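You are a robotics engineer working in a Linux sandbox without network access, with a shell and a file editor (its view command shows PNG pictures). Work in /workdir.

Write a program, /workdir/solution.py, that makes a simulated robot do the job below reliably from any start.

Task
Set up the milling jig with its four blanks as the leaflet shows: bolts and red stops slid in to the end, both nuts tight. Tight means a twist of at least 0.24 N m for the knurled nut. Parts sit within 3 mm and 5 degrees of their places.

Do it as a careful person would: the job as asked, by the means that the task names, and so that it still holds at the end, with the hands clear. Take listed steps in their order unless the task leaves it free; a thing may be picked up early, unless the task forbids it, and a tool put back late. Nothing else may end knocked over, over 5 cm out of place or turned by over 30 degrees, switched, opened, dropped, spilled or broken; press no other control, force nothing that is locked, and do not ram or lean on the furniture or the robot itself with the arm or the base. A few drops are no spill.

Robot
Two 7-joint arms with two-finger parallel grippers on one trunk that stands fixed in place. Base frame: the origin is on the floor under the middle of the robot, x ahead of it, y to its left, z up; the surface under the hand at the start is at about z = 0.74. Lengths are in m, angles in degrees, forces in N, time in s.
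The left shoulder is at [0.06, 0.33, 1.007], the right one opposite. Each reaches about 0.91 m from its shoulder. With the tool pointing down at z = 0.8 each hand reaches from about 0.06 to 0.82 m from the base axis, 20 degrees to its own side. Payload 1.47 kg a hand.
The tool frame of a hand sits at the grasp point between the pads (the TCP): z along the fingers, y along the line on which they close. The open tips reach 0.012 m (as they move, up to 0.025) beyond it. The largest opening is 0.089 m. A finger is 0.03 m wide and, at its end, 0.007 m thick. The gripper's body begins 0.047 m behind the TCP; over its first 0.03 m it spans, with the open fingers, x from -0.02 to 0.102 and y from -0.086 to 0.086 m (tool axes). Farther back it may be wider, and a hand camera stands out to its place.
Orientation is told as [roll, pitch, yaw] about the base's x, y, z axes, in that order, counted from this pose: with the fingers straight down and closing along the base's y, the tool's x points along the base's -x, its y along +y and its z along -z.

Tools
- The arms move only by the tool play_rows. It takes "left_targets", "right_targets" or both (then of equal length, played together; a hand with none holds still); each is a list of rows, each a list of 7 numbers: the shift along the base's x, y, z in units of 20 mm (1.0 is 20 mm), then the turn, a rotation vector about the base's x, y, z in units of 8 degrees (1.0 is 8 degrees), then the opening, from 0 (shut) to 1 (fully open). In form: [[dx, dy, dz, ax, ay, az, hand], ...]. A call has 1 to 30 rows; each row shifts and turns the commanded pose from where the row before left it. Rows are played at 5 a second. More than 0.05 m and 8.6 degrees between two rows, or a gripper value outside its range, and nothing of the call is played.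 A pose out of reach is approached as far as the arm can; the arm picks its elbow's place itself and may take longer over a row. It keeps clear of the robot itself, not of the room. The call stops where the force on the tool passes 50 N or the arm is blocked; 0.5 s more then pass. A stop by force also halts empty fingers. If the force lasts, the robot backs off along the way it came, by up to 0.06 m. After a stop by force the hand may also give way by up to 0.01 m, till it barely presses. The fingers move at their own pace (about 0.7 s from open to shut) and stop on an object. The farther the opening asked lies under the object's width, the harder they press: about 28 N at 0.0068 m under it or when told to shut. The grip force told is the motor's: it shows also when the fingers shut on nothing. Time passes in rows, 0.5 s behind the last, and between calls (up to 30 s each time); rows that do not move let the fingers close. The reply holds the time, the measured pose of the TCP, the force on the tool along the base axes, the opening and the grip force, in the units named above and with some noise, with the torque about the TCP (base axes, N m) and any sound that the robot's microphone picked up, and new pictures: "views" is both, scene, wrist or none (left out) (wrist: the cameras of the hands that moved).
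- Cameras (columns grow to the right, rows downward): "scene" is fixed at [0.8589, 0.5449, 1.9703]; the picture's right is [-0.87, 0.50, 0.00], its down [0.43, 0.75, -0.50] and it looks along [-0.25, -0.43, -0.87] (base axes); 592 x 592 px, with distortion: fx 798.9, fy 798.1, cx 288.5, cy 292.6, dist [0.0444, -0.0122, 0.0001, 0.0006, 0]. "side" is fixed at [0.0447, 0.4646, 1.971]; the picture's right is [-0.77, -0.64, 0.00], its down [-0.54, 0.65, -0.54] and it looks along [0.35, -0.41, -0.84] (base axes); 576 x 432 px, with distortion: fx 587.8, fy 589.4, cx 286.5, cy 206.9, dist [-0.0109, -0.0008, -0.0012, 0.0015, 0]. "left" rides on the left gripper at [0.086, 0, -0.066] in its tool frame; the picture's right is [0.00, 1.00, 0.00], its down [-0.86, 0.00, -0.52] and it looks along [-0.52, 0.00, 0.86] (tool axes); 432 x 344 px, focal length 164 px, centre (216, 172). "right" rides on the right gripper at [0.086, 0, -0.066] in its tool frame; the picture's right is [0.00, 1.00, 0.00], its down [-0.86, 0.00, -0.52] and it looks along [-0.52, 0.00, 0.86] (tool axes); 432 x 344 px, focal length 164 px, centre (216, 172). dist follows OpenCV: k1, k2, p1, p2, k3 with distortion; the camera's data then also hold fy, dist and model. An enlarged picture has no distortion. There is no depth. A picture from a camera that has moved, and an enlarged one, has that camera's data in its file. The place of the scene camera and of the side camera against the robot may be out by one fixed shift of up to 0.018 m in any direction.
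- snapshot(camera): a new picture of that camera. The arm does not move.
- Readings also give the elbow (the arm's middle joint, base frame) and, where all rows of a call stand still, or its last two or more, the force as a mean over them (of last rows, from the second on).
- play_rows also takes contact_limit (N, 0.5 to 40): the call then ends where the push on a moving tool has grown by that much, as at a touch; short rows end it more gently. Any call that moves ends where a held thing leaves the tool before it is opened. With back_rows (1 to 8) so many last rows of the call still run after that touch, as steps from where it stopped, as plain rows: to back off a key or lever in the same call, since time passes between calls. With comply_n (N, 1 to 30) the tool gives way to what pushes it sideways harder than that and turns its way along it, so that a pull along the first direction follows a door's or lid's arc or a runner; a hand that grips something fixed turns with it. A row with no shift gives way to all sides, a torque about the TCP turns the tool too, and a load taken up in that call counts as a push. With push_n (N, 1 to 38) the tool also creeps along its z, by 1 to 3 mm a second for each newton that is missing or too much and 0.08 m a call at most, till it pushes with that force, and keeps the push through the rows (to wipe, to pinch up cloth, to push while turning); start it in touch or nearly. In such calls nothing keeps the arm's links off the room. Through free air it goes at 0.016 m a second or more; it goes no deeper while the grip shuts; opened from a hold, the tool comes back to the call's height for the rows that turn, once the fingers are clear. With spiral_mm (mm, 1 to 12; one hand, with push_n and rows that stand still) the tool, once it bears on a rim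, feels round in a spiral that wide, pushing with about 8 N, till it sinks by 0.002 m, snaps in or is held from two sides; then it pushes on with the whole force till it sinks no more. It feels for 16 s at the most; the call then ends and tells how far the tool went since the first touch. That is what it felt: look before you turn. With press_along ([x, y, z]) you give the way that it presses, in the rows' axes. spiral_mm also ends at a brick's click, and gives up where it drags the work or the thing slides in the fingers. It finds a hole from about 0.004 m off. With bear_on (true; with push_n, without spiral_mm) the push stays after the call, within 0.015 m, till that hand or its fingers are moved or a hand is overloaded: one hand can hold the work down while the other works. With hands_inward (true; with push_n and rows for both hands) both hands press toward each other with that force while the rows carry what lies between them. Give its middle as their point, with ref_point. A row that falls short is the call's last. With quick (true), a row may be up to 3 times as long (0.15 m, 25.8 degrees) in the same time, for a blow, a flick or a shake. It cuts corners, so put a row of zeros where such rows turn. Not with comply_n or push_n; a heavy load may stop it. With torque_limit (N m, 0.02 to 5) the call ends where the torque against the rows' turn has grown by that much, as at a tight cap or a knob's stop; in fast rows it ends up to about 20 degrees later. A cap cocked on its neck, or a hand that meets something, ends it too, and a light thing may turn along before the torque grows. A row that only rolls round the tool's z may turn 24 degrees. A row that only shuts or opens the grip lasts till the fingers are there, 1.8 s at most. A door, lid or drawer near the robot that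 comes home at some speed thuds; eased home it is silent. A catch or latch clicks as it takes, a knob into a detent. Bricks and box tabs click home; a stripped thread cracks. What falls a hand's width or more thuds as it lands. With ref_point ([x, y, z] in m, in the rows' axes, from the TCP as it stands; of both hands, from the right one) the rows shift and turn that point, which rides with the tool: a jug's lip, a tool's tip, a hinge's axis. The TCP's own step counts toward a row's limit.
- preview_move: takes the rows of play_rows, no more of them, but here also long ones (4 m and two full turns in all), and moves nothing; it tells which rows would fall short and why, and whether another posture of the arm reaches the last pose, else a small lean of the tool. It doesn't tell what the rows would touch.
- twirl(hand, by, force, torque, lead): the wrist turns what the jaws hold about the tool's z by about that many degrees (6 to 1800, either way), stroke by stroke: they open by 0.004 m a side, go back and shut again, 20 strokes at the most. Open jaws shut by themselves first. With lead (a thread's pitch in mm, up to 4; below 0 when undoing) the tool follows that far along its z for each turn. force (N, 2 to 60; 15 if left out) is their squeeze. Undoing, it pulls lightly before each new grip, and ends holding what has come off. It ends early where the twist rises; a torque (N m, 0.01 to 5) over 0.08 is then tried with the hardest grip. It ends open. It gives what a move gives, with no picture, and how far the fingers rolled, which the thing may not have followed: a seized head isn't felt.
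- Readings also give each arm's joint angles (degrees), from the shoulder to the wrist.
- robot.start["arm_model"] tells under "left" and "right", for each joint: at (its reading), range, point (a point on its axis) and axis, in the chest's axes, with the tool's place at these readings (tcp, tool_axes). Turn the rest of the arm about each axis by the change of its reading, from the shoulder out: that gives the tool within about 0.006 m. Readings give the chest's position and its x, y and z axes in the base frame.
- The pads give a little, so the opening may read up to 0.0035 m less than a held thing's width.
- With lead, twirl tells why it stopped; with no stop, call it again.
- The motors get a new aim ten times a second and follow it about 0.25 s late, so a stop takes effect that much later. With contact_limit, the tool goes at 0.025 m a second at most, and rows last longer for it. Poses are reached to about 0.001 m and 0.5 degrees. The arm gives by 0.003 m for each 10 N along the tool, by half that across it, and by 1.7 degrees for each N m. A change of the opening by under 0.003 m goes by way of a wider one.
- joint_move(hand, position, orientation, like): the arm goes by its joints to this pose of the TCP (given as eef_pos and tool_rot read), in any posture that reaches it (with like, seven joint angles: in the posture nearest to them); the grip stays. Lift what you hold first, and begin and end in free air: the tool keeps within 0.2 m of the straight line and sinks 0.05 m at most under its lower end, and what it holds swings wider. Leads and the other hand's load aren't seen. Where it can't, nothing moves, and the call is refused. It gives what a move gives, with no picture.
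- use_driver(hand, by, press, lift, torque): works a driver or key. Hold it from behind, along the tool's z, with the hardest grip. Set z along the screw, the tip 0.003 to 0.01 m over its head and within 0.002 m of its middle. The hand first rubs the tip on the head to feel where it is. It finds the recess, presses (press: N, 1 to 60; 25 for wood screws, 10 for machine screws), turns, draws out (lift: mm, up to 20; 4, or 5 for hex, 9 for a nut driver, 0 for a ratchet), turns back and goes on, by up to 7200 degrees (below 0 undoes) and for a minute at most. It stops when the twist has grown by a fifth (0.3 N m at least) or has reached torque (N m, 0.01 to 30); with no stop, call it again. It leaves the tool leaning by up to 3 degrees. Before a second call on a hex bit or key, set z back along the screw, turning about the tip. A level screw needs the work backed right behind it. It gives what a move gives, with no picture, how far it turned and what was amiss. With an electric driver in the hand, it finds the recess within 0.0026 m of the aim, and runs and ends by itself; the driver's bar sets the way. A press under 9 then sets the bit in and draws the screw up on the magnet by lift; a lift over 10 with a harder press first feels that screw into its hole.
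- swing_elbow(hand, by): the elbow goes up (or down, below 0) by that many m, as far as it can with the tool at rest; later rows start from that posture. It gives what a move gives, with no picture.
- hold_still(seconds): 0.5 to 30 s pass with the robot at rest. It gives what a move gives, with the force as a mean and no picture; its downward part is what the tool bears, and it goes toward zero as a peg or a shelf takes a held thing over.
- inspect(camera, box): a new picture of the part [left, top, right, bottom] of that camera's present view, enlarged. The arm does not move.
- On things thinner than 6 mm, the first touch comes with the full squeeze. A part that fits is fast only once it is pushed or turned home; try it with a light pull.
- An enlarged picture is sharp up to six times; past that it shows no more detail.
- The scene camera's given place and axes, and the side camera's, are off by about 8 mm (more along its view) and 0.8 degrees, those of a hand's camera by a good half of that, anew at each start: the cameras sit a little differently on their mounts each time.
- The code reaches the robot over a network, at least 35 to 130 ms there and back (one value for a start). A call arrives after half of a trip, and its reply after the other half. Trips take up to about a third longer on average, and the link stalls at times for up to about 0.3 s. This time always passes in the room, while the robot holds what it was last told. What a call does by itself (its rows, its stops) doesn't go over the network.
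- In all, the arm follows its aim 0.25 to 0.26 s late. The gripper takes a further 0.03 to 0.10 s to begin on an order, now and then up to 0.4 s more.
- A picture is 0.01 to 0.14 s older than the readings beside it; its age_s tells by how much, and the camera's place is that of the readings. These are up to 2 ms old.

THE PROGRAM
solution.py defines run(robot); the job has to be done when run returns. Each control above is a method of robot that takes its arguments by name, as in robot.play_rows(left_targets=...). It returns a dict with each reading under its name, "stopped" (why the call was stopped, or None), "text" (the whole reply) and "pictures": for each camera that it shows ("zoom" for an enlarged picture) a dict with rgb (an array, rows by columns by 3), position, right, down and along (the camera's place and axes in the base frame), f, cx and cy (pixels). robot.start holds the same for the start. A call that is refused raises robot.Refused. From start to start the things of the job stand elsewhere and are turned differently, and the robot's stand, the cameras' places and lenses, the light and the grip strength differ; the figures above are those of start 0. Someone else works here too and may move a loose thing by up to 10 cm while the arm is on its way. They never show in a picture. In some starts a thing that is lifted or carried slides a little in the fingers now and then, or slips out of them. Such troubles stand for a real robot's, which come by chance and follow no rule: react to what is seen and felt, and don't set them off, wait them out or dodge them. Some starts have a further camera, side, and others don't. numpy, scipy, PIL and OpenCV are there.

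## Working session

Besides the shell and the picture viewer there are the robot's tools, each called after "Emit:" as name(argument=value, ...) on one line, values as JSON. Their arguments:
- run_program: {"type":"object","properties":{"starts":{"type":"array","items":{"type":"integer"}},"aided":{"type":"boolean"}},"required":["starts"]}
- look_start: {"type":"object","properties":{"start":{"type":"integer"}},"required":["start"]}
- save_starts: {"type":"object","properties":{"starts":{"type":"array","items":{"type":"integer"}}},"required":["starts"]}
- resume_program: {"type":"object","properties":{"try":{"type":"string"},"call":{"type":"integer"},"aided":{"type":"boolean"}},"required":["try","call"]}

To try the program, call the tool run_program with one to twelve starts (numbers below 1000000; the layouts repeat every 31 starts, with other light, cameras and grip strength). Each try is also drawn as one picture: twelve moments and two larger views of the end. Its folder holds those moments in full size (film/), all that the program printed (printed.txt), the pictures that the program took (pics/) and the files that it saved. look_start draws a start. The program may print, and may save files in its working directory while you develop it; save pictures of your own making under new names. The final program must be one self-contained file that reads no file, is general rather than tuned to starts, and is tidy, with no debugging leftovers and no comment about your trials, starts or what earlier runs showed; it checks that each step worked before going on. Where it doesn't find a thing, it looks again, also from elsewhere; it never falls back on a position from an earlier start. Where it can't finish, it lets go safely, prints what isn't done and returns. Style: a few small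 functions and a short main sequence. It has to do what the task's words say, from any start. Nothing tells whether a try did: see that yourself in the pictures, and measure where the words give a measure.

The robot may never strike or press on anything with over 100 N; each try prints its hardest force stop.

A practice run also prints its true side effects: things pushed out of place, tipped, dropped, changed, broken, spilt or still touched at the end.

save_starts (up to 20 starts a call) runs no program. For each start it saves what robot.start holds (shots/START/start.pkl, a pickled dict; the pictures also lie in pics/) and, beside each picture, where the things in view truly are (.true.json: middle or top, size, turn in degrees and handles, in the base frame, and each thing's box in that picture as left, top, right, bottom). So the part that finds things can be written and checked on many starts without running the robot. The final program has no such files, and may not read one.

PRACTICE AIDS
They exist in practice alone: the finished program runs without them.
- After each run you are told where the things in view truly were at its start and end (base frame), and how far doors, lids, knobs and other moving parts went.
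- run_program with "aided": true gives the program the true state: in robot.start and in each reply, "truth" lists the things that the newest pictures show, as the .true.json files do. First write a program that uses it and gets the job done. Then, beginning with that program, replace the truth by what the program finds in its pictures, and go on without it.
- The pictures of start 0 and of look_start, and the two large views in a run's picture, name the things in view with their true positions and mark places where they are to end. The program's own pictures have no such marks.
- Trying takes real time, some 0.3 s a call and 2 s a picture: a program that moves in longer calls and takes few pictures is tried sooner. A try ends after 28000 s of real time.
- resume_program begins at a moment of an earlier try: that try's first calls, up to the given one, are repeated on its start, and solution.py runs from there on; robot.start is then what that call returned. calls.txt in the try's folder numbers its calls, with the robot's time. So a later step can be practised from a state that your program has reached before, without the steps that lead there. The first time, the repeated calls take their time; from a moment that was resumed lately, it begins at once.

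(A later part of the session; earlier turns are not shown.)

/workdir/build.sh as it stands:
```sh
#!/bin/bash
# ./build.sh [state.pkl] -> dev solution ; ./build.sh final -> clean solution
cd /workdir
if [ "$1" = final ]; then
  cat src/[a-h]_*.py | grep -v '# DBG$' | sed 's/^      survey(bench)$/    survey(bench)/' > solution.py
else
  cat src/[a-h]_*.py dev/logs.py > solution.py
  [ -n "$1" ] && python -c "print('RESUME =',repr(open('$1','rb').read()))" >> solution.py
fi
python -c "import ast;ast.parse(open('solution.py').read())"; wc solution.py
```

```bash
cd /workdir; cat src/c_arm.py src/d_bench.py src/e_plan.py
```

```text
# ---------------------------------------------------------------- arms

FULL_OPENING = 0.089
LENS = at(0.0865, 0, -0.0668, yaw=90) @ at(roll=-31.13)


class Trouble(Exception):
    """A step went wrong; it may be tried again."""


def tool_at(x, y, z, yaw, lean=0.0):
    return at(x, y, z, yaw, lean) @ DOWN


def raised(pose, by):
    return at(z=by) @ pose


def aimed(point, yaw, lean, distance):
    """The tool pose from which the camera looks straight at a point."""
    pose = tool_at(0, 0, 0, yaw, lean)
    return at(*point - apply(pose @ LENS, [0, 0, distance])) @ pose


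def eased(count):
    """Shares of a way after each of so many rows, gentle at both ends."""
    speed = np.minimum(1, np.minimum(np.arange(count) + 0.7, np.arange(count)[::-1] + 0.6) / 1.7)
    return np.cumsum(speed) / speed.sum()


class Arm:
    def __init__(self, robot, name):
        self.robot, self.name, self.side = robot, name, 1 if name == "left" else -1
        self.reply = robot.start
        self.asked = self.opening
        self.mount, self.frame = np.eye(4), np.eye(4)       # corrections, found by calibrate
        self.wood = np.array([140, 115, 85], np.float32)    # the table's colour in its camera
        self.load, self.width = None, 0.0                   # the thing held, posed in the tool frame
        self.home = tool_at(0.36, 0.56 * self.side, 1.02, 90 * self.side)

    def read(self, key):
        return np.array(self.reply[f"{self.name}_{key}"])

    @property
    def pose(self):
        return self.frame @ at(*self.read("eef_pos"), *self.read("tool_rot")[::-1]) @ DOWN

    @property
    def opening(self):
        return float(self.read("opening"))

    @property
    def shoulder(self):
        return apply(self.frame, [0.06, 0.33 * self.side, 1.007])

    def bearing(self, pose):
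        x, y = pose[:2, 3] - self.shoulder[:2]
        return np.degrees(np.arctan2(y, x))

    def winding(self, pose):
        """The hand's turn against the arm; the wrist's stops are near 0 and 360."""
        return (np.degrees(np.arctan2(-pose[0, 1], pose[1, 1])) - self.bearing(pose)) % 360

    def slack(self, pose):
        """How much farther the arm could stretch at this pose; below 0 if it doesn't get there."""
        if abs(self.winding(pose) - 180) > (172 if tilt(pose @ DOWN) < 8 else 75):
            return -1.0
        axis = pose[:3, 2]
        hub = pose[:3, 3] - 0.247 * axis - self.shoulder
        along = hub @ axis
        stretch = np.hypot(along, norm(hub - along * axis) - 0.076)
        return min(0.645 - stretch, stretch - 0.17)

    def way(self, start, end):
        """The poses after each row of a straight move that keeps the wrist within its stops."""
        first, last = (np.r_[pose[:3, 3], angles(pose @ DOWN)] for pose in (start, end))
        change = last - first
        change[3:] = (change[3:] + 180) % 360 - 180
        if abs(change[3]) > 12 or apart(start, end) > 0.08:
            change[3] = self.winding(end) - self.winding(start) + self.bearing(end) - self.bearing(start)
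        count = 1
        while np.diff(eased(count), prepend=0).max() * max(norm(change[:3]) / 0.045, norm(change[3:]) / 8.3) > 1:
            count += 1
        return [at(*first + share * change) @ DOWN for share in eased(count)]

    def still(self, count):
        return [[0.0] * 6 + [min(1.0, self.asked / FULL_OPENING)]] * count

    def rows(self, *poses):
        rows, last = [], self.pose
        for goal in poses:
            for pose in self.way(last, goal):
                turn = Rotation.from_matrix((pose @ inv(last))[:3, :3]).as_rotvec(degrees=True)
                step = np.array([(pose - last)[:3, 3] / 0.02, turn / 8]) @ self.frame[:3, :3]
                rows.append(step.ravel().tolist() + self.still(1)[0][6:])
                last = pose
        return rows

    def call(self, control, **options):
        """Use a control of the robot; the answer is why it was stopped, or None."""
        try:
            self.reply = getattr(self.robot, control)(**options)
        except self.robot.Refused as refusal:
            raise Trouble(f"the {self.name} arm refused: {refusal}") from None
        log_call(self, control, options)  # DBG
        return self.reply["stopped"]

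    def play(self, rows, **options):
        for first in range(0, len(rows), 30):
            stopped = self.call("play_rows", **{f"{self.name}_targets": rows[first:first + 30]}, **options)
            if self.load and self.opening < self.width - 0.006:
                name, self.load = self.load.shape.name, None
                raise Trouble(f"a {name} slipped out of the {self.name} hand")
            if stopped:
                return stopped

    def move(self, *poses):
        """Move through free air."""
        stopped = self.play(self.rows(*poses) + self.still(1))
        if stopped:
            raise Trouble(f"the {self.name} arm was stopped: {stopped}")

    def feel(self, shift, force):
        """Move slowly; the answer is whether the tool touched something on the way."""
        return self.play(self.rows(at(*shift) @ self.pose), contact_limit=force) is not None

    def way_to(self, pose):
        return (pose - self.pose)[:3, 3]

    def reach(self, pose, within=0.005):
        for _ in range(3):
            if norm(self.way_to(pose)) < within and norm(pose - self.pose) < 0.03:
                return
            self.move(pose)
        raise Trouble(f"the {self.name} arm doesn't get to its place")

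    def settle(self, pose):
        """Come as near to a pose as the arm can; it moves in whole millimetres and half degrees."""
        self.move(pose)
        for _ in range(3):
            turn = Rotation.from_matrix((pose @ inv(self.pose))[:3, :3]).as_rotvec(degrees=True)
            shift, turn = np.round(self.way_to(pose) * 950) / 1000, np.round(turn * 1.3) / 2
            if not shift[:2].any() and not turn.any():
                break
            self.play([[*(shift / 0.02).tolist(), *(turn / 8).tolist(), self.still(1)[0][6]]])
        log("   settled", self.way_to(pose) * 1000)  # DBG

    def grip(self, opening):
        self.asked = opening
        self.play(self.still(1))

    def straighten_elbow(self):
        """Bring the elbow back over the line from shoulder to hand, with the hand where it is."""
        joints, pose = self.read("joint angles"), self.pose
        like = [-self.side * self.bearing(pose), joints[1] * np.cos(np.radians(joints[2])), 0, joints[3], 0,
                joints[5], self.side * (self.winding(pose) - 180)]
        self.call("joint_move", hand=self.name, position=self.read("eef_pos").tolist(),
                  orientation=self.read("tool_rot").tolist(), like=[float(angle) for angle in like])

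    def look(self):
        return View(self, self.robot.snapshot(camera=self.name)["pictures"][self.name], wide=True)

    def look_at(self, point, radius):
        """An enlarged picture of a ball around this point."""
        x, y, depth = apply(inv(self.pose @ LENS), point)
        size = np.array([216, 172])
        half = size * np.clip(163.5 * radius * norm([x, y, depth]) / depth ** 2 / 172, 1 / 6, 1)
        middle = np.clip(size + 163.5 * np.array([x, y]) / depth, half, 2 * size - half)
        box = [int(round(value)) for value in (*middle - half, *middle + half)]
        return View(self, self.robot.inspect(camera=self.name, box=box)["pictures"]["zoom"], wide=False)


# ---------------------------------------------------------------- what stands where

def find_jig(views):
    places = blobs(layer(views, JIG.colour, TABLE + JIG.level), JIG.skin, range(-20, 21, 5), 8, 4)
    fits = [locate(views, JIG_TOP, at(x, y, TABLE, turn), 0.024, (-3, 0, 3), step=0.004) for x, y, turn, _ in places]
    log("jig", [(fit[0][:2, 3], fit[1]) for fit in fits])  # DBG
    return max(fits, key=lambda fit: fit[1], default=(None, 0))


def find_furniture(views, jig):
    """The leaflet behind the jig, and the bin."""
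    leaflet, score = locate(views, LEAFLET, jig @ at(0.2, pitch=30), 0.12, range(-24, 25, 2), step=0.006)
    log("leaflet", leaflet[:2, 3], angles(leaflet), score)  # DBG
    furniture = [Thing(LEAFLET, leaflet)]
    for x, y, turn, _ in blobs(layer(views, BIN.colour, TABLE + BIN.level), BIN.skin, [0], 8, 1):
        pose, score = locate(views, BIN, at(x, y, TABLE, turn), 0.08, range(-12, 13, 3), step=0.005)
        log("bin", x, y, pose[:2, 3], angles(pose)[0], score)  # DBG
        furniture.append(Thing(BIN, pose))
    return furniture


def sightings(views, shape, known):
    """Places where a part of this shape seems to stand, each with the weight of its evidence."""
    shares = layer(views, shape.colour, TABLE + shape.level)
    places = blobs(shares, shape.skin, range(0, 180, 15) if shape.period else [0], 3, shape.count + 6)
    for x, y, turn, _ in places:
        thing = Thing(shape, at(x, y, TABLE, turn))
        if any(other.covers(thing) for other in known):
            continue
        near = sorted((view for view in views if view.shows(thing, known)),
                      key=lambda view: apart(view.pose, thing.pose))[:3]
        if near:
            turns = [a + b for a in range(0, shape.period, 180) for b in (-14, 0, 14)] or [0]
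            thing.pose, score = locate(near, shape, thing.pose, 0.006, turns, known, step=0.002)
            log2("   seen", shape.name, thing.pose[:2, 3], angles(thing.pose)[0], score)  # DBG
            if score > 0.33:
                yield (score - 0.25) * len(shape.edges(UP)), thing


class Bench:
    """The arms, and all that is known of the table."""

    def __init__(self, robot):
        self.arms = [Arm(robot, "left"), Arm(robot, "right")]
        self.jig, self.furniture, self.loose, self.mounted = None, [], [], []

    def things(self, *but):
        return [thing for thing in [Thing(JIG, self.jig)] + self.furniture + self.loose + self.mounted
                if thing not in but]

    def missing(self, shape):
        held = [arm.load for arm in self.arms if arm.load]
        return shape.count - sum(part.shape is shape for part in self.loose + self.mounted + held)

    def has_gone(self, part, views):
        others = self.things(part)
        views = [view for view in views if view.shows(part, others)]
        return bool(views) and locate(views, part.shape, part.pose, 0.004, others=others, step=0.002)[1] < 0.3

    def scan(self, views):
        """Bring the list of loose parts up to date with these pictures."""
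        gone = [part for part in self.loose if self.has_gone(part, views)]
        log2("   gone", [(part.shape.name, part.pose[:2, 3]) for part in gone])  # DBG
        wanted = [shape for shape in PARTS if self.missing(shape) or any(part.shape is shape for part in gone)]
        seen = [sighting for shape in wanted for sighting in sightings(views, shape, self.things(*gone))]
        for _, thing in sorted(seen, key=lambda sighting: -sighting[0]):
            if any(other.covers(thing) or thing.covers(other) for other in self.things(*gone)):
                continue
            was = [part for part in gone if part.shape is thing.shape]
            if was:
                part = min(was, key=lambda part: apart(part.pose, thing.pose))
                log("   moved", part.shape.name, part.pose[:2, 3], thing.pose[:2, 3])  # DBG
                part.pose = thing.pose
                gone.remove(part)
            elif self.missing(thing.shape):
                self.loose.append(thing)


# ---------------------------------------------------------------- planning

GAP = 0.005         # air between each finger and a part before the grip
CRUISE = 0.145      # all but the leaflet is lower than this
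AMPLE = 0.007       # more room than this is no better
STYLES = sorted(product((0, 12, 24, 36), (0, -0.005, 0.005, -0.01, 0.01)),
                key=lambda style: style[0] / 12000 + abs(style[1]) / 5)       # lean, and shift along the pads


@dataclass(eq=False)
class Seat:
    """Where a part is to end, and where the last, straight part of its way there begins."""
    shape: Shape
    pose: np.ndarray
    entry: np.ndarray

    @property
    def path(self):
        shares = spaced(0, 1, 0.25) if apart(self.pose, self.entry) > 0.01 else [1]
        return [self.entry + share * (self.pose - self.entry) for share in shares]


@dataclass
class Plan:
    merit: float
    room: float
    arm: Arm
    part: Thing
    grasp: np.ndarray       # the tool in the part's frame
    width: float
    seat: Seat
    turn: float             # of the part in its seat


def seats(jig):
    """The seats in the order of the leaflet."""
    def slid(shape, x, y, half):
        return Seat(shape, jig @ at(x, y, APRON), jig @ at(MOUTH - half - 0.004, y, APRON))

    def lowered(shape, x, y, z, rim, yaw=0):
        return Seat(shape, jig @ at(x, y, z, yaw), jig @ at(x, y, rim + 0.004, yaw))

    return ([slid(BOLT, 0, y, 0.014) for y in SLOTS] + [slid(STOP, -0.0365, y, 0.0225) for y in SLOTS]
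            + [lowered(PIN, PIN_HOLE, 0, APRON, PLATE)]
            + [lowered(LINER, 0, y, APRON, PLATE) for y in BORES]
            + [lowered(BLANK, 0, y, APRON, 0.054) for y in BORES]
            + [lowered(CLAMP, 0, y, 0.082, 0.12, 90) for y in SLOTS]
            + [lowered(WASHER, 0, y, 0.096, 0.12) for y in SLOTS]
            + [lowered(NUT, 0, y, 0.104, 0.12) for y in SLOTS])


def grasps(shape, lean, shift):
    """For each turn of the hand about a part: the tool in the part's frame, and the part's width."""
    x, z = shape.grip
    height = max(z, 0.002 + 0.015 * np.sin(np.radians(lean)))
    if height + shift * np.tan(np.radians(lean)) > z + 0.003:
        return {}
    turns = range(0, 360, 90 if len(shape.widths) > 1 else 10)
    widths = {turn: shape.widths[turn // 90 % len(shape.widths)] for turn in turns}
    return {turn: (at(x, 0, height, turn) @ tool_at(shift, 0, 0, 0, lean) @ at(z=-tip_depth(width)), width)
            for turn, width in widths.items()}


@cache
def hand_bounds(width):
    fingers = finger(width)
    low, high = (np.array([getattr(box, end) for box in fingers + HAND]) for end in ("low", "high"))
    high[:len(fingers), 1] += GAP
    return low.T[..., None], high.T[..., None]


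def clearance(tool, width, points):
    """How near the hand comes to those points that are not under its fingertips."""
    lowest = tool[2, 3] + tool[2, 2] * tip_depth(width) - 0.015 * abs(tool[2, 0])
    local = tool[:3, :3].T @ (points[points[:, 2] > lowest - 0.001] - tool[:3, 3]).T
    local[1] = abs(local[1])
    local = local[:, None, (local[1] < 0.09) & (local[0] > -0.07) & (local[0] < 0.12)]
    low, high = hand_bounds(width)
    return np.maximum(low - local, local - high).max(0).min(initial=1.0)


def overhead(tool, hang):
    """The pose above this one in which all that hangs so far under the tool clears the parts."""
    return raised(tool, max(0, TABLE + CRUISE + hang - tool[2, 3]))


def in_front(tool, jig):
    """This pose, drawn back from the leaflet."""
    return at(x=min(0, jig[0, 3] + 0.08 - tool[0, 3])) @ tool


def obstacles(bench, pose, *but):
    points = np.vstack([thing.skin for thing in bench.things(*but)])
    return points[norm(points[:, :2] - pose[:2, 3], axis=1) < 0.06 + 1.5 * (points[:, 2] - TABLE)]


def room(bench, arm, poses, grasp, width, points):
    """The least room of an arm that comes down to the first of a part's poses and goes through the rest."""
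    above = overhead(poses[0] @ grasp, grasp[2, 3])
    tools = [pose @ grasp for pose in poses] + [in_front(above, bench.jig)]
    if any(arm.slack(tool) < 0.006 for tool in (above, tools[0], *tools[-2:])):
        return -1.0
    return min(AMPLE, *(clearance(tool, width, points) for tool in tools))


def best_plan(bench, parts, seat=None, styles=STYLES, but=None):
    """The best way to take one of these parts, and to bring it to the seat if one is given."""
    shape, best, least_cost = parts[0].shape, Plan(-1, -1, *[None] * 6), 1
    points = {thing: obstacles(bench, thing.pose, thing, but) for thing in parts + [seat] if thing}
    for lean, shift in styles:
        cost, options = lean / 12000 + abs(shift) / 5, grasps(shape, lean, shift)
        if AMPLE - cost <= best.room - least_cost:
            break
        for arm in bench.arms:
            def ways(thing, poses):
                rooms = {turn: room(bench, arm, poses, *option, points[thing]) for turn, option in options.items()}
                return [(turn, value, arm.winding(poses[0] @ options[turn][0]))
                        for turn, value in rooms.items() if value > -1]

            puts = ways(seat, seat.path) if seat else [(0, AMPLE, 180)]
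            takes = [(part, *way) for part in parts if puts for way in ways(part, [part.pose])]
            waking = 0.0005 * (apart(arm.pose, arm.home) < 0.02)
            for (part, a, take, first), (b, put, last) in product(takes, puts):
                turning = abs(first - 180) + abs(last - 180) / 2 + abs(first - last)
                crossing = max(0, -arm.side * part.pose[1, 3] - 0.1)
                merit = min(take, put) - cost - turning / 500000 - crossing / 200 - waking
                if merit > best.merit and not (seat and shape.period and (b - a) % shape.period):
                    best, least_cost = Plan(merit, min(take, put), arm, part, *options[a], seat, b - a), cost
    return best


def free_spots(bench, part, near):
    """Places on the table before the jig with room around them, the nearest first."""
    others = KDTree(np.vstack([thing.skin[:, :2] for thing in bench.things(part)]))
    spots = [at(bench.jig[0, 3] - x, y, TABLE) for x in (0.17, 0.21, 0.25, 0.29) for y in spaced(-0.3, 0.3, 0.04)]
    return sorted((spot for spot in spots if others.query(spot[:2, 3])[0] > 0.07), key=lambda spot: apart(spot, near))


def plan_aside(bench, part, seat=None):
    """A way to set a part down on a free spot, from which it can then go to the seat if one is given."""
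    enough, best = min(0.005, best_plan(bench, [part]).room - 0.001), None
    for spot in free_spots(bench, part, at(0.5, (part.pose[1, 3] + (seat or part).pose[1, 3]) / 4)):
        for turn in range(0, part.shape.period or 1, 30):
            pose = spot @ at(yaw=turn)
            if seat and best_plan(bench, [Thing(part.shape, pose)], seat, STYLES[:1], but=part).room < 0.002:
                continue
            plan = best_plan(bench, [part], Seat(part.shape, pose, raised(pose, 0.006)), but=part)
            best = plan if best is None or plan.merit > best.merit else best
            if best.room >= enough:
                return best
    return best


def next_plan(bench, seat):
    """The next move toward filling a seat: straight there, or first onto a free spot."""
    way = KDTree(Thing(seat.shape, seat.entry).skin)
    for part in bench.loose:
        high = part.skin[part.skin[:, 2] > seat.entry[2, 3] + 0.001]
        if len(high) and way.query(high)[0].min() < 0.015:
            return plan_aside(bench, part)
    parts = [part for part in bench.loose if part.shape is seat.shape]
    styles = STYLES[:1] if seat.shape is NUT else STYLES
    direct = best_plan(bench, parts, seat, styles)
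    if direct.room > 0.004:
        return direct
    easiest = best_plan(bench, parts)
    return direct if direct.room > easiest.room - 0.001 else plan_aside(bench, easiest.part, seat)
```

```bash
cd /workdir; cat src/f_act.py src/g_main.py dev/logs.py; cat dev/show.py; ls runs/008_start0 | head -50
```

```text
# ---------------------------------------------------------------- handling

def hang(arm):
    """How far the fingers and their load reach under the TCP."""
    depth = 0.027
    if arm.load:
        depth = max(depth, -(arm.load.skin @ arm.pose[2, :3]).min())
    return depth


def travel(bench, arm, goal):
    """Go up, over and down to a pose, passing in front of the leaflet."""
    up, over = overhead(arm.pose, hang(arm)), overhead(goal, hang(arm))
    stops = [arm.pose]
    for pose in (up, in_front(up, bench.jig), in_front(over, bench.jig), over):
        if norm(pose - stops[-1]) > 0.004:
            stops.append(pose)
    arm.move(*stops[1:])
    arm.reach(over)
    arm.reach(goal)


def call_on(bench, arm):
    """Send the other arm home, and give this one a good posture."""
    for other in bench.arms:
        if other is not arm and apart(other.pose, other.home) > 0.02:
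            travel(bench, other, other.home)
    if abs(arm.read("joint angles")[2]) > 50 and not arm.load:
        arm.move(overhead(in_front(arm.pose, bench.jig), 0.1))
        arm.straighten_elbow()


def measure(bench, arm, part, span=0.006):
    """Look closely at a part that rests on something; the answer is its pose, or None."""
    view = arm.look_at(part.middle, max(0.04, 0.7 * part.shape.height))
    others = bench.things(part)
    turns = [a + b for a in range(0, part.shape.period, 180) for b in (-6, 0, 6)] or [0]
    pose, score = locate([view], part.shape, part.pose, span, turns, others)
    log("   measure", part.shape.name, (pose - part.pose)[:3, 3] * 1000, angles(inv(part.pose) @ pose)[0], score)  # DBG
    dump("measure_" + part.shape.name, view, (part.shape, pose, others))  # DBG
    return pose if score > 0.35 else None


def take(bench, plan):
    arm, part = plan.arm, plan.part
    call_on(bench, arm)
    arm.asked = plan.width + 2 * GAP
    travel(bench, arm, overhead(part.pose @ plan.grasp, hang(arm)))
    before = part.pose
    bench.scan([arm.look()])
    if part.pose is not before:
        raise Trouble(f"a {part.shape.name} has been moved")
    hover = part.shape.height - part.shape.grip[1] + 0.02
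    arm.move(raised(part.pose @ plan.grasp, hover))
    pose = measure(bench, arm, part)
    if pose is None:
        bench.loose.remove(part)
        raise Trouble(f"a {part.shape.name} is no longer where it was")
    part.pose = pose
    space = room(bench, arm, [pose], plan.grasp, plan.width, obstacles(bench, pose, part))
    if abs(angles(inv(before) @ pose)[0]) > 30 or space < min(0.002, plan.room - 0.002):
        raise Trouble(f"the way to a {part.shape.name} is not as planned")
    tool = pose @ plan.grasp
    arm.reach(raised(tool, hover - 0.016), 0.0025)
    if space < 0.005:
        arm.settle(raised(tool, hover - 0.017))
    if arm.feel(arm.way_to(tool), 4) and norm(arm.way_to(tool)) > 0.003:
        raise Trouble(f"the fingers met something on the way to a {part.shape.name}")
    arm.grip(0)
    if abs(arm.opening - plan.width + 0.001) > 0.0035:
        raise Trouble(f"the fingers missed a {part.shape.name}")
    bench.loose.remove(part)
    arm.load, arm.width = Thing(part.shape, inv(arm.pose) @ pose), plan.width


def check_load(bench, arm, view):
    """Measure how the load sits in the fingers, also after a slide."""
    shape, tool = arm.load.shape, arm.pose
    x, y, z = tool[:3, :3].T
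    expected, none = tool @ arm.load.pose, np.zeros(3)
    firm = [np.r_[x, none], np.r_[y, none]] + [np.r_[none, expected[:3, 2]]] * bool(shape.period)
    pose = refine([view], shape, expected, np.array(firm), reaches=(4, 3, 2, 2))
    pads = tool @ at(z=tip_depth(arm.width) - 0.008)
    tilted = [pads @ at(pitch=angle) @ inv(pads) @ expected for angle in range(-15, 16, 3)]
    loose = np.array(firm + [np.r_[z, none], np.r_[none, y]])
    slid = max((refine([view], shape, guess, loose) for guess in search([view], shape, tilted, [x, z], 0.012, 0.001)),
               key=lambda fit: quality([view], shape, fit))
    scores = quality([view], shape, pose), quality([view], shape, slid)
    log("   hold", shape.name, (inv(tool) @ (pose - expected))[:3, 3] * 1000, angles(inv(expected) @ pose), "| slid", (inv(tool) @ (slid - expected))[:3, 3] * 1000, angles(inv(expected) @ slid), scores)  # DBG
    if scores[1] > scores[0] + (0.1 if abs(x @ (pose - expected)[:3, 3]) < 0.0012 else -0.02):
        log("   SLID")  # DBG
        pose = slid
    arm.load.pose = inv(tool) @ pose


def sight(bench, arm, seat):
    """Measure the load and its seat in one picture; the answer is how the seat is shifted from where it was thought."""
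    load = Thing(arm.load.shape, arm.pose @ arm.load.pose)
    view = arm.look_at((load.middle + seat.entry[:3, 3]) / 2 - 0.01 * UP, 0.07)
    check_load(bench, arm, view)
    load.pose = arm.pose @ arm.load.pose
    others = bench.things()[1:] + [load]
    jig = refine([view], JIG_TOP, bench.jig, SHIFT_AND_TURN, others, reaches=(7, 4, 3, 2))
    shift = jig @ inv(bench.jig)
    log("   jig", (shift @ seat.entry - seat.entry)[:3, 3] * 1000, angles(shift)[0], quality([view], JIG_TOP, jig, others))  # DBG
    items = [(load.shape, load.pose), (JIG_TOP, jig, others)]  # DBG
    if seat.shape in (CLAMP, WASHER, NUT):
        end = shift @ raised(seat.entry, -0.004)
        pose, score = locate([view], BOLT_END, end, 0.003, others=[load], step=0.0005)
        log("   bolt end", (pose - end)[:3, 3] * 1000, score)  # DBG
        items.append((BOLT_END, pose, [load]))  # DBG
        if score > 0.3:
            shift = pose @ inv(end) @ shift
    dump("sight_" + seat.shape.name, view, *items)  # DBG
    return shift


def slide_in(arm, entry, end):
    """Set the load on the apron and push it along the slot to the end."""
    arm.settle(raised(entry, 0.004))
    if not arm.feel(-0.012 * UP, 2.5):
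        return False
    log("   apron", arm.way_to(entry) * -1000)  # DBG
    way = (end - entry)[:3, 3]
    touched = arm.feel(way * (1 + 0.007 / norm(way)) - 0.0005 * UP, 8)
    log("   slid to", (arm.pose - end)[:3, 3] * 1000)  # DBG
    return touched and apart(arm.pose, end) < 0.004


def lower_in(arm, entry, end):
    """Lower the load into its hole, or over its bolt."""
    arm.settle(entry)
    arm.feel(UP * (arm.way_to(end)[2] - 0.005), 8)
    log("   lowered to", (arm.pose - end)[:3, 3] * 1000)  # DBG
    if arm.way_to(end)[2] < -0.002:
        arm.play(arm.still(2), push_n=12, spiral_mm=3, press_along=[0, 0, -1])
        arm.feel(UP * (arm.way_to(end)[2] - 0.005), 8)
        log("   SPIRAL to", (arm.pose - end)[:3, 3] * 1000)  # DBG
    return arm.way_to(end)[2] > -0.002


def screw_on(arm, entry, end):
    """Set the nut on its bolt and turn it till it is tight."""
    arm.settle(entry)
    arm.feel(-0.012 * UP, 5)
    log("   nut touches", (arm.pose - end)[:3, 3] * 1000)  # DBG
    arm.load = None
    for _ in range(4):
        arm.call("twirl", hand=arm.name, by=1800, force=15, torque=0.35, lead=1.5)
        log("   twirl", (arm.pose - end)[:3, 3] * 1000, arm.reply["text"][-600:], list(arm.reply))  # DBG
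        dump("twirl", arm.look_at(arm.pose[:3, 3] - 0.025 * UP, 0.04))  # DBG
        if arm.pose[2, 3] - end[2, 3] < 0.001:
            return True
    return False


def set_down(arm, entry, end):
    arm.move(entry)
    arm.feel(arm.way_to(raised(end, -0.006)), 4)
    return arm.way_to(end)[2] > -0.003


def let_go(arm):
    arm.load = None
    arm.grip(arm.width + 2 * GAP)
    arm.move(overhead(raised(arm.pose, 0.03), hang(arm)))


def put(bench, plan, final):
    arm, seat, shape = plan.arm, plan.seat, plan.seat.shape
    turn = at(yaw=plan.turn)
    fit = set_down if not final else {BOLT: slide_in, STOP: slide_in, NUT: screw_on}.get(shape, lower_in)
    for _ in range(3):
        travel(bench, arm, raised(seat.entry @ turn @ inv(arm.load.pose), 0.06 if shape is CLAMP else 0.03))
        if final:
            shift = sight(bench, arm, seat)
        else:
            shift = np.eye(4)
            check_load(bench, arm, arm.look_at(apply(arm.pose, arm.load.middle), 0.06))
        entry, end = (shift @ pose @ turn @ inv(arm.load.pose) for pose in (seat.entry, seat.pose))
        if fit(arm, entry, end):
            break
        arm.feel(arm.way_to(entry), 15)
    else:
        raise Trouble(f"a {shape.name} doesn't go into its place")
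    part = Thing(shape, seat.pose @ turn)
    (bench.mounted if final else bench.loose).append(part)
    let_go(arm)
    pose = measure(bench, arm, part)


# ---------------------------------------------------------------- the job

def sweep(arm, x=0.0):
    """Wide pictures of an arm's half of the table, looking outward and then inward."""
    views = []
    for yaw, ahead, ys in ((90, 0.61, (0.05, 0.28, 0.5)), (270, 0.45, (0.5, 0.28, 0.05))):
        for y in ys:
            arm.move(tool_at(ahead + x, arm.side * y, 1.0, arm.side * yaw))
            views.append(arm.look())
    return views


def close_ups(arm, jig):
    """Pictures of the jig from three sides."""
    views, point = [], apply(jig, [-0.01, 0.08 * arm.side, PLATE])
    for yaw, lean in ((270, 0), (180, 15), (90, 0)):
        arm.move(aimed(point, arm.side * yaw, lean, 0.215))
        views.append(arm.look_at(point, 0.095))
    return views


def survey(bench):
    """Find the jig, calibrate both cameras on it, and find all that stands around it."""
    views = []
    bench.arms[1].move(bench.arms[1].home)
    for arm in bench.arms:
        wide = sweep(arm)
        if bench.jig is None:
            bench.jig, score = find_jig(wide)
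        close = close_ups(arm, bench.jig)
        calibrate(arm, close + wide, bench.jig)
        KEEP[arm.name], KEEP["cal" + arm.name] = wide, close  # DBG
        log("calibrated", arm.name, arm.mount[:3, 3] * 1000, angles(arm.mount), (arm.frame @ bench.jig - bench.jig)[:3, 3] * 1000, angles(arm.frame))  # DBG
        views += wide
        if arm is bench.arms[0]:
            arm.move(raised(arm.pose, 0.06), arm.home)
    pickle.dump(({k: [vdict(v) for v in vs] for k, vs in KEEP.items()}, bench.jig), open("views.pkl", "wb"))  # DBG
    bench.furniture = find_furniture(views, bench.jig)
    bench.scan(views)
    log("missing", [(s.name, bench.missing(s)) for s in PARTS if bench.missing(s)])  # DBG


def fill(bench, seat):
    while True:
        save_state(bench)  # DBG
        plan = next_plan(bench, seat)
        log("PLAN", describe(plan), "" if plan.seat is seat else "ASIDE")  # DBG
        take(bench, plan)
        put(bench, plan, plan.seat is seat)
        if plan.seat is seat:
            return


def run(robot):
    bench = Bench(robot)
    if not load_state(bench):  # DBG
      survey(bench)
    for seat in seats(bench.jig)[len(bench.mounted):]:
        fill(bench, seat)
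    for arm in bench.arms:
        travel(bench, arm, arm.home)


# ---- dev only
import pickle, time, os
np.set_printoptions(precision=4, suppress=True, linewidth=200)
LOG = []; T0 = time.time()
CLOCK = [0.0, 0]
def _fmt(a):
    if isinstance(a, (float, np.floating)): return "%.4g" % a
    if isinstance(a, (list, tuple)): return "[" + " ".join(_fmt(x) for x in a) + "]"
    return str(a)
def log2(*a):
    s = "%5.0f %4.0f %4.0f " % (CLOCK[0], time.time() - T0, time.process_time()) + " ".join(_fmt(x) for x in a)
    LOG.append(s)
    if os.environ.get("VERB"): print(s)
    else:
        with open("log.txt", "a") as f: f.write(s + "\n")
def log(*a):
    log2(*a)
    if not os.environ.get("VERB") and os.environ.get("SHOW"): print(LOG[-1])
def log_call(arm, control, options):
    r = arm.reply; CLOCK[0] = r["clock"]
    o = {k: (len(v) if k.endswith("targets") else v) for k, v in options.items() if k not in ("position", "orientation", "like")}
    p = arm.pose
    log2("      .", control, o, (p[:3, 3] * 1000).round(1), angles(p @ DOWN).round(1), "F", arm.read("ft_force"), "M", arm.read("moment"), "o", arm.opening, "j", arm.read("joint angles").round().astype(int), (r["stopped"] or "").replace("the force on the tool changed by as much as was asked; the commanded pose now lies on the row's line, as far along as the tool got", "TOUCH"))
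    extra = [l for l in r["text"].split("\n") if not l.startswith(("left_", "right_", "clock", "chest", "left joints allow", "right joints allow", "stopped in")) and l.strip()]
    if extra: log2("        |", " | ".join(extra)[:500])
def draw(v, items, scale=2):
    im = cv2.resize((255 * (v.rgb[..., ::-1] / 255.) ** .7).astype(np.uint8), None, fx=scale, fy=scale, interpolation=cv2.INTER_CUBIC)
    for k, it in enumerate(items):
        for p in v.edges(*it)[1]:
            x, y = ((p + .5) * scale).astype(int); im[y, x] = ((0, 255, 0), (255, 0, 255), (0, 255, 255))[k % 3]
    return im
def vdict(v):
    return dict(arm=v.arm.name, rgb=v.rgb, f=v.f, centre=v.centre, told=v.told, tool_in_camera=v.tool_in_camera, opening=2 * v.fingers[0].low[1], mount=v.arm.mount, frame=v.arm.frame, wood=v.arm.wood)
def dump(tag, v, *items):
    CLOCK[1] += 1
    name = "d%03d_%s" % (CLOCK[1], tag)
    pass
    pickle.dump((vdict(v), [(i[0].name if i[0] not in (JIG_TOP, BOLT_END) else "jig_top" if i[0] is JIG_TOP else "bolt_end", i[1], [(o.shape.name, o.pose) for o in (i[2] if len(i) > 2 else [])]) for i in items]), open(name + ".pkl", "wb"))
    log2("      pic", name)
KEEP = {}
RESUME = None
def describe(p):
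    T = p.part.pose @ p.grasp; G = p.seat.pose @ at(yaw=p.turn) @ p.grasp
    return '%-6s %-5s room %4.1f from %s yaw %4.0f lean %2.0f w %.0f shift %.0f psi %3.0f -> %s yaw %4.0f psi %3.0f' % (p.part.shape.name, p.arm.name, p.room * 1000, p.part.pose[:2, 3].round(3), angles(T @ DOWN)[0], tilt(T @ DOWN), p.width * 1000, 1000 * norm((p.grasp @ at(z=tip_depth(p.width)))[:2, 3] - [p.part.shape.grip[0], 0]), p.arm.winding(T), p.seat.pose[:2, 3].round(3), angles(G @ DOWN)[0], p.arm.winding(G))
def save_state(b):
    t = max(a.reply["clock"] for a in b.arms)
    L = lambda X: [(k.shape.name, k.pose) for k in X]
    pickle.dump((b.jig, L(b.furniture), L(b.loose), L(b.mounted), [(a.mount, a.frame, a.wood, a.asked) for a in b.arms]), open("state_%07.1f.pkl" % t, "wb"))
def load_state(b):
    if RESUME is None or b.arms[0].reply["clock"] < 1: return False
    b.jig, F, L, M, A = pickle.loads(RESUME)
    b.furniture, b.loose, b.mounted = ([Thing(globals()[n.upper()], p) for n, p in X] for X in (F, L, M))
    for a, x in zip(b.arms, A): a.mount, a.frame, a.wood, a.asked = x
    return True
"""show.py cols scale files.pkl... : overlays"""
from load import *
def loadd(f):
    d,items=pickle.load(open(f,'rb'))
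    a=Arm(FakeRobot(),d['arm']); a.mount,a.frame,a.wood=d['mount'],d['frame'],d['wood']
    sh=lambda n:getattr(S,n.upper())
    return mkview(d,a,False),[(sh(n),p,[Thing(sh(m),q) for m,q in o]) for n,p,o in items]
if __name__=='__main__':
    ims=[]
    for f in sys.argv[3:]:
        v,items=loadd(f); im=draw(v,items,int(sys.argv[2]))
        cv2.putText(im,f.split('/')[-1][:-4],(4,14),0,.5,(255,255,255)); ims.append(im)
    mont(ims,int(sys.argv[1]),'/workdir/pics/m.png')
calls.txt
d001_measure_bolt.jpg
d002_sight_bolt.jpg
d003_measure_bolt.jpg
d004_measure_bolt.jpg
d005_sight_bolt.jpg
d006_measure_bolt.jpg
d007_measure_blank.jpg
d008_measure_blank.jpg
d009_measure_stop.jpg
d010_sight_stop.jpg
d011_sight_stop.jpg
d012_sight_stop.jpg
film
film.png
log.txt
pics
printed.txt
solution.py
state_00067.8.pkl
state_00119.7.pkl
state_00152.6.pkl
state_00171.8.pkl
views.pkl
```

```bash
cd /workdir; ./build.sh runs/008_start0/state_00171.8.pkl; sed -n 95,102p runs/008_start0/calls.txt | cut -c1-200
```

```text
 1232  7159 71505 solution.py
95 168.0 s play_rows
96 169.3 s play_rows
97 170.2 s play_rows
98 171.8 s play_rows
99 171.8 s inspect
100 175.7 s play_rows
101 176.6 s play_rows
102 176.6 s snapshot
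```

Emit:
resume_program(try="008_start0", call=99)

```text
start 0: the program crashed; ended at 245 s after 55 calls; force stops 0; side effects: none; picture: runs/009_start0/film.png
truly, at the start (base frame, m): bronze liner middle [0.591, 0.219, 0.757], turned -118.0 degrees; flanged blank middle [0.47, 0.26, 0.771], turned -69.0 degrees; bronze liner middle [0.344, 0.134, 0.757], turned -148.0 degrees; flanged blank middle [0.397, 0.038, 0.771], turned 137.0 degrees; bronze liner middle [0.67, 0.214, 0.757], turned 25.0 degrees; flanged blank middle [0.62, -0.025, 0.771], turned 150.0 degrees; bronze liner middle [0.601, 0.317, 0.757], turned -80.0 degrees; flanged blank middle [0.615, 0.091, 0.771], turned 164.0 degrees; slot bolt middle [0.657, -0.232, 0.79], turned -80.0 degrees; slot stop middle [0.548, -0.287, 0.76], turned -109.0 degrees; bridge clamp middle [0.548, -0.394, 0.747], turned -147.0 degrees; thick washer middle [0.628, -0.327, 0.744], turned -70.0 degrees; slot bolt middle [0.741, -0.256, 0.79], turned -51.0 degrees; slot stop middle [0.449, -0.338, 0.76], turned -118.0 degrees; bridge clamp middle [0.628, -0.128, 0.747], turned -38.0 degrees; thick washer middle [0.482, -0.507, 0.744], turned -58.0 degrees
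truly, at the end (base frame, m): bronze liner middle [0.591, 0.219, 0.757], turned -118.0 degrees; flanged blank middle [0.47, 0.26, 0.771], turned -69.0 degrees; bronze liner middle [0.403, 0.117, 0.757], turned -156.0 degrees; flanged blank middle [0.37, 0.019, 0.771], turned 137.0 degrees; bronze liner middle [0.67, 0.214, 0.757], turned 25.0 degrees; flanged blank middle [0.62, -0.025, 0.771], turned 150.0 degrees; bronze liner middle [0.601, 0.317, 0.757], turned -80.0 degrees; flanged blank middle [0.615, 0.091, 0.771], turned 164.0 degrees; slot bolt middle [0.54, 0.041, 0.81], turned -90.0 degrees; slot stop middle [0.504, -0.14, 0.78], turned -90.0 degrees; bridge clamp middle [0.548, -0.394, 0.747], turned -147.0 degrees; thick washer middle [0.628, -0.327, 0.744], turned -70.0 degrees; slot bolt middle [0.54, -0.14, 0.81], turned -90.0 degrees; slot stop middle [0.504, 0.04, 0.78], turned -91.0 degrees; bridge clamp middle [0.628, -0.128, 0.747], turned -38.0 degrees; thick washer middle [0.482, -0.507, 0.744], turned -58.0 degrees
Traceback (most recent call last):
  File "solution.py", line 1173, in run
    fill(bench, seat)
    ~~~~^^^^^^^^^^^^^
  File "solution.py", line 1162, in fill
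    take(bench, plan)
    ~~~~^^^^^^^^^^^^^
  File "solution.py", line 981, in take
    raise Trouble(f"a {part.shape.name} is no longer where it was")
<run_path>.Trouble: a liner is no longer where it was
```

```bash
cd /workdir; grep -v seen runs/009_start0/log.txt | cut -c1-220 | tail -130; python dev/show.py 3 1 runs/009_start0/d*.pkl
```

```text
    0  119    1 PLAN stop   right room  7.0 from [ 0.451 -0.337] yaw  -28 lean  0 w 11 shift 0 psi 332 -> [0.505 0.041] yaw    0 psi 319 
  175  121    1       . play_rows {'right_targets': 15} [ 436.7 -329.5  911.4] [-28.6   0.2  -0.1] F [-0.2 -0.3 -0.4] M [-0.01 -0.04 -0.03] o 0.0212 j [  36  -17  -35  141  -12   54 -142] 
  175  123    2    gone []
  177  124    2       . play_rows {'right_targets': 5} [ 437.9 -330.6  826.6] [-28.1  -0.4   0. ] F [-0.5 -0.4 -1.3] M [ 0.   -0.02 -0.02] o 0.0212 j [  38   -5  -39  147   -5   36 -148] 
  177  126    2    measure stop [ 0.2331 -0.0341  0.    ] 0.3428 0.7058
  177  126    2       pic d001_measure_stop
  179  127    2       . play_rows {'right_targets': 2} [ 439.2 -331.3  807.5] [-28.1  -0.    0.1] F [-0.4 -0.4  0.7] M [-0.02 -0.01  0.01] o 0.0212 j [  39   -1  -39  148    0   33 -152] 
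  180  128    2       . play_rows {'right_targets': 1, 'contact_limit': 4} [ 438.  -330.2  789.9] [-28.1   0.1   0.1] F [-0.2  0.8  0.1] M [ 0.03  0.01 -0.01] o 0.0212 j [  39    3  -38  148    4   30 -155] 
  181  129    2       . play_rows {'right_targets': 1} [ 437.7 -330.1  789.6] [-28.1  -0.    0.2] F [ 0.4  0.2 -0.1] M [-0.02  0.    0.  ] o 0.0116 j [  39    3  -38  148    4   29 -155] 
  185  133    2       . play_rows {'right_targets': 16} [441.2  41.1 933.4] [-0.3  0.2 -0.1] F [-0.5  0.2  0.2] M [ 0.02  0.04 -0.02] o 0.0116 j [  58   14  -15  106    4   61 -138] 
  186  134    2       . play_rows {'right_targets': 5} [440.5  41.1 840.6] [0.3 0.1 0.3] F [0.3 0.5 0. ] M [0.02 0.   0.01] o 0.0116 j [  56   20  -13  113    6   47 -141] 
  186  136    3    hold stop [ 0.3905 -0.0675  0.    ] [1.2838 0.     0.    ] | slid [-2.3494  0.4169  5.8959] [ 2.5801  5.067  -0.0056] [0.495 0.5437]
  186  136    3    jig [-0.3782  0.0772  0.0815] 0.06953 0.843
  186  136    3       pic d002_sight_stop
  188  137    3       . play_rows {'right_targets': 2} [440.6  42.4 813.3] [-1.6 -0.   0.4] F [-0.2 -0.1  0.2] M [0.02 0.02 0.01] o 0.0116 j [  58   24  -15  114    9   44 -140] 
  188  138    3       . play_rows {'right_targets': 1} [440.9  41.  813.1] [-1.6 -0.   0.4] F [0.2 0.5 0.4] M [-0.01 -0.02 -0.02] o 0.0116 j [  58   24  -15  114    9   43 -140] 
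  189  139    3       . play_rows {'right_targets': 1} [439.6  41.4 814.4] [-1.6 -0.   0.4] F [ 0.3  0.4 -0.6] M [-0.02 -0.01 -0.01] o 0.0116 j [  58   23  -15  114    9   44 -140] 
  190  140    3       . play_rows {'right_targets': 1} [439.7  41.5 813. ] [-1.6 -0.   0.4] F [0.6 0.5 0. ] M [ 0.   -0.03  0.01] o 0.0116 j [  58   23  -15  114    9   43 -140] 
  190  140    3    settled [0.4699 0.1185 0.735 ]
  191  140    3       . play_rows {'right_targets': 1, 'contact_limit': 2.5} [439.5  41.4 809.5] [-1.6 -0.   0.4] F [-0.4  0.5 -0.9] M [-0.01  0.04  0.  ] o 0.0116 j [  58   24  -14  114    9   43 -140] stopped in row 1 
  191  140    3    apron [-0.6692 -0.2182 -0.2351]
  194  143    3       . play_rows {'right_targets': 2, 'contact_limit': 8} [490.9  42.3 809.3] [-1.5  0.1  0.3] F [-2.  -0.3  0.3] M [0.01 0.07 0.05] o 0.0116 j [  52   30  -13  104   10   47 -144] stopped in row 2 (righ
  194  143    3    slid to [ 0.7303  0.6485 -0.4252]
  195  144    3       . play_rows {'right_targets': 1} [492.1  42.2 808.9] [-1.5 -0.3  0.1] F [ 0.1 -0.6  0.7] M [-0.04 -0.01  0.01] o 0.0217 j [  53   30  -14  104    9   46 -144] 
  196  145    3       . play_rows {'right_targets': 5} [491.4  43.5 913.1] [-1.5 -0.3  0.1] F [ 0.   0.  -0.6] M [-0.01 -0.01 -0.02] o 0.0217 j [  52   22  -13   98    6   60 -141] 
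  196  146    3    measure stop [-0.1203 -0.1203  0.    ] -3.634 0.6139
  196  146    3       pic d003_measure_stop
  196  146    3 PLAN stop   right room  7.0 from [ 0.55  -0.286] yaw  -18 lean  0 w 11 shift 0 psi 336 -> [ 0.505 -0.139] yaw    0 psi 336 
  199  148    3       . play_rows {'right_targets': 10} [ 535.2 -282.4  912.4] [-17.9  -0.    0.3] F [-0.7  0.3 -1.2] M [-0.01 -0.01  0.03] o 0.0217 j [  30    5  -25  121    3   55 -159] 
  199  150    4    gone []
  201  151    4       . play_rows {'right_targets': 5} [ 537.3 -281.2  823.6] [-17.9   0.2  -0.2] F [-0.4 -0.3 -0.5] M [ 0.   -0.01 -0.01] o 0.0217 j [  34   16  -29  125   11   42 -165] 
  201  152    4    measure stop [0.1626 0.0962 0.    ] -0.6272 0.6929
  201  152    4       pic d004_measure_stop
  203  153    4       . play_rows {'right_targets': 2} [ 537.1 -281.1  807.9] [-18.8   0.1  -0.1] F [-0.1  0.   0. ] M [-0.02  0.02  0.  ] o 0.0217 j [  34   18  -28  126   13   40 -165] 
  204  154    4       . play_rows {'right_targets': 1, 'contact_limit': 4} [ 536.9 -280.5  789.9] [-18.7   0.1  -0.1] F [ 0.2  0.2 -0.4] M [ 0.01 -0.02 -0.01] o 0.0217 j [  32   20  -27  126   15   37 -166] 
  205  155    4       . play_rows {'right_targets': 1} [ 536.8 -280.5  790. ] [-18.7   0.1  -0.1] F [ 0.2 -0.6  0.4] M [0.   0.02 0.  ] o 0.0116 j [  32   20  -27  126   15   37 -166] 
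  208  158    4       . play_rows {'right_targets': 12} [ 440.7 -139.9  935. ] [-0.1  0.2  0.1] F [ 0.6 -0.3 -0.7] M [-0.01  0.    0.01] o 0.0116 j [  44   -7  -17  130   -2   57 -152] 
  210  159    4       . play_rows {'right_targets': 5} [ 440.1 -136.   839.4] [-0.2 -0.2 -0.2] F [0.1 1.1 0.1] M [ 0.    0.   -0.03] o 0.0116 j [  43    3  -16  137    1   40 -154] 
  210  160    4    hold stop [ 0.1144 -0.3243  0.    ] [-0.3288  0.     -0.    ] | slid [-1.2803 -0.2375  1.2721] [-0.234  -0.315  -0.0015] [0.5646 0.6093]
  210  160    4    jig [ 0.3461  0.0671 -0.0079] -0.07844 0.8582
  210  160    4       pic d005_sight_stop
  211  161    4       . play_rows {'right_targets': 2} [ 441.2 -137.9  814.1] [ 0.1  0.2 -0.1] F [-0.8 -0.2 -0.4] M [ 0.04 -0.02 -0.01] o 0.0116 j [  42    7  -16  137    3   37 -156] 
  211  161    4    settled [ 0.0472  0.0163 -0.1081]
  212  163    4       . play_rows {'right_targets': 1, 'contact_limit': 2.5} [ 440.9 -137.8  809.9] [ 0.1  0.2 -0.1] F [-0.1 -0.6  0.7] M [-0.03 -0.07 -0.04] o 0.0116 j [  42    7  -16  138    3   36 -156] stopped in row
  212  163    4    apron [-0.3465  0.084  -0.0919]
  215  166    4       . play_rows {'right_targets': 2, 'contact_limit': 8} [ 492.3 -138.4  810. ] [ 0.1  0.3 -0.1] F [-0.7  0.2 -0.3] M [ 0.04  0.07 -0.01] o 0.0116 j [  39   15  -15  127    6   39 -161] stopped in row 2
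  215  166    4    slid to [ 1.0539 -0.4202  0.0178]
  216  167    4       . play_rows {'right_targets': 1} [ 491.8 -139.3  810.2] [ 0.   0.3 -0.1] F [ 0.2  0.7 -0.2] M [-0.02  0.    0.03] o 0.0217 j [  39   14  -15  128    6   39 -161] 
  218  168    4       . play_rows {'right_targets': 5} [ 493.4 -140.3  911.6] [ 0.1  0.3 -0.1] F [-0.3  1.2 -0.2] M [ 0.01 -0.05  0.01] o 0.0217 j [  38    4  -15  122    1   55 -158] 
  218  169    5    measure stop [4.1518 0.1995 0.    ] -179.9 0.6257
  218  169    5       pic d006_measure_stop
  218  169    5 PLAN pin    right room  7.0 from [ 0.399 -0.188] yaw -160 lean  0 w 16 shift 0 psi 177 -> [ 0.502 -0.049] yaw -150 psi 178 
  223  172    5       . play_rows {'right_targets': 22} [ 398.6 -186.8  911.6] [-160.1   -0.2   -0.1] F [ 0.3 -1.   0.2] M [ 0.01  0.   -0.01] o 0.0254 j [ 31 -16  -8 143  -3  53   5] 
  223  174    5    gone []
  225  175    5       . play_rows {'right_targets': 3} [ 397.9 -188.   833.3] [-160.    0.   -0.] F [0.1 0.2 0.3] M [-0.02 -0.02  0.01] o 0.0254 j [ 31  -7  -8 149  -2  38   4] 
  225  176    5    measure pin [ 0.3004 -0.1302  0.    ] 0 0.7717
  225  176    5       pic d007_measure_pin
  226  177    5       . play_rows {'right_targets': 2} [ 399.2 -187.1  817.7] [-160.    0.   -0.] F [0.3 0.2 0. ] M [-0.01  0.    0.05] o 0.0254 j [ 31  -4  -8 149  -1  35   4] 
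  228  178    5       . play_rows {'right_targets': 1, 'contact_limit': 4} [ 399.5 -189.7  792.6] [-160.    0.   -0.] F [-0.3  0.2  0.4] M [-0.03 -0.02  0.02] o 0.0254 j [ 31   0  -8 150   0  30   2] 
  228  179    5       . play_rows {'right_targets': 1} [ 400.3 -188.7  793.1] [-160.     0.     0.1] F [ 0.7 -0.3  0. ] M [ 0.   -0.04 -0.01] o 0.0161 j [ 31   0  -8 150   0  30   2] 
  232  182    5       . play_rows {'right_targets': 12} [502.9 -51.4 937. ] [-150.2    0.1   -0.1] F [-0.1 -0.4 -0.7] M [0.05 0.   0.  ] o 0.0161 j [ 34  11  -2 108   0  61   2] 
  233  183    5       . play_rows {'right_targets': 3} [503.5 -46.9 867.2] [-149.7   -0.2    0.2] F [ 0.6  0.  -0.4] M [0.01 0.01 0.01] o 0.0161 j [ 34  17  -1 112   0  51   2] 
  233  184    6    hold pin [ 0.2783  1.5015 -0.    ] [-0.  0.  0.] | slid [-1.5939  1.261   2.2307] [-0.0026 -1.2272  0.4477] [0.7211 0.7087]
  233  184    6    jig [0.2226 0.2783 0.5033] -0.08875 0.8925
  233  184    6       pic d008_sight_pin
  234  185    6       . play_rows {'right_targets': 2} [503.2 -48.1 837.5] [-150.2    0.     0.2] F [ 0.1  0.5 -0.7] M [ 0.   -0.02 -0.02] o 0.0161 j [ 36  19  -4 114   2  46   2] 
  235  186    6       . play_rows {'right_targets': 1} [502.1 -47.4 838.5] [-150.3    0.     0.2] F [ 0.3  1.3 -0.3] M [-0.01  0.02 -0.02] o 0.0161 j [ 36  19  -4 115   1  46   2] 
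  235  186    6    settled [-0.1841  0.0831 -0.8363]
  237  188    6       . play_rows {'right_targets': 1, 'contact_limit': 8} [501.8 -46.9 813. ] [-150.2    0.     0.2] F [ 0.5 -0.3  0.5] M [0.03 0.02 0.01] o 0.0161 j [ 36  22  -3 116   2  43   2] stopped in row 1 (right
  237  188    6    lowered to [-0.1114  0.4198 -0.6637]
  238  190    6       . play_rows {'right_targets': 1} [501.9 -46.9 813. ] [-150.2    0.     0.2] F [ 0.3 -0.1  0.7] M [-0.02 -0.01  0.03] o 0.0258 j [ 36  22  -3 116   2  43   2] 
  240  191    6       . play_rows {'right_targets': 5} [500.3 -46.7 912.7] [-150.2    0.1    0.2] F [ 0.8 -0.2  1. ] M [ 0.01 -0.03  0.  ] o 0.0258 j [ 36  13  -3 110   1  57   2] 
  240  192    6    measure pin [0.0696 0.3182 0.    ] 6.097e-16 0.7577
  240  192    6       pic d009_measure_pin
  240  193    6 PLAN liner  right room  7.0 from [0.345 0.135] yaw -120 lean  0 w 44 shift 0 psi 181 -> [ 0.542 -0.184] yaw -130 psi 213 
  243  194    6       . play_rows {'right_targets': 8} [345.1 136.2 910.8] [-120.1    0.1   -0.1] F [0.3 0.1 0.8] M [0.   0.03 0.01] o 0.0537 j [ 49  17  10 105  -4  58   1] 
  243  195    6    gone []
  244  197    6       . play_rows {'right_targets': 5} [345.4 134.4 817.5] [-120.1    0.    -0.1] F [ 0.5 -1.1  0.1] M [0.03 0.   0.  ] o 0.0537 j [ 49  25  10 110  -6  45   2] 
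  244  198    7    measure liner [ 5.2826 -1.47    0.    ] 0 0.01318
  244  198    7       pic d010_measure_liner
```

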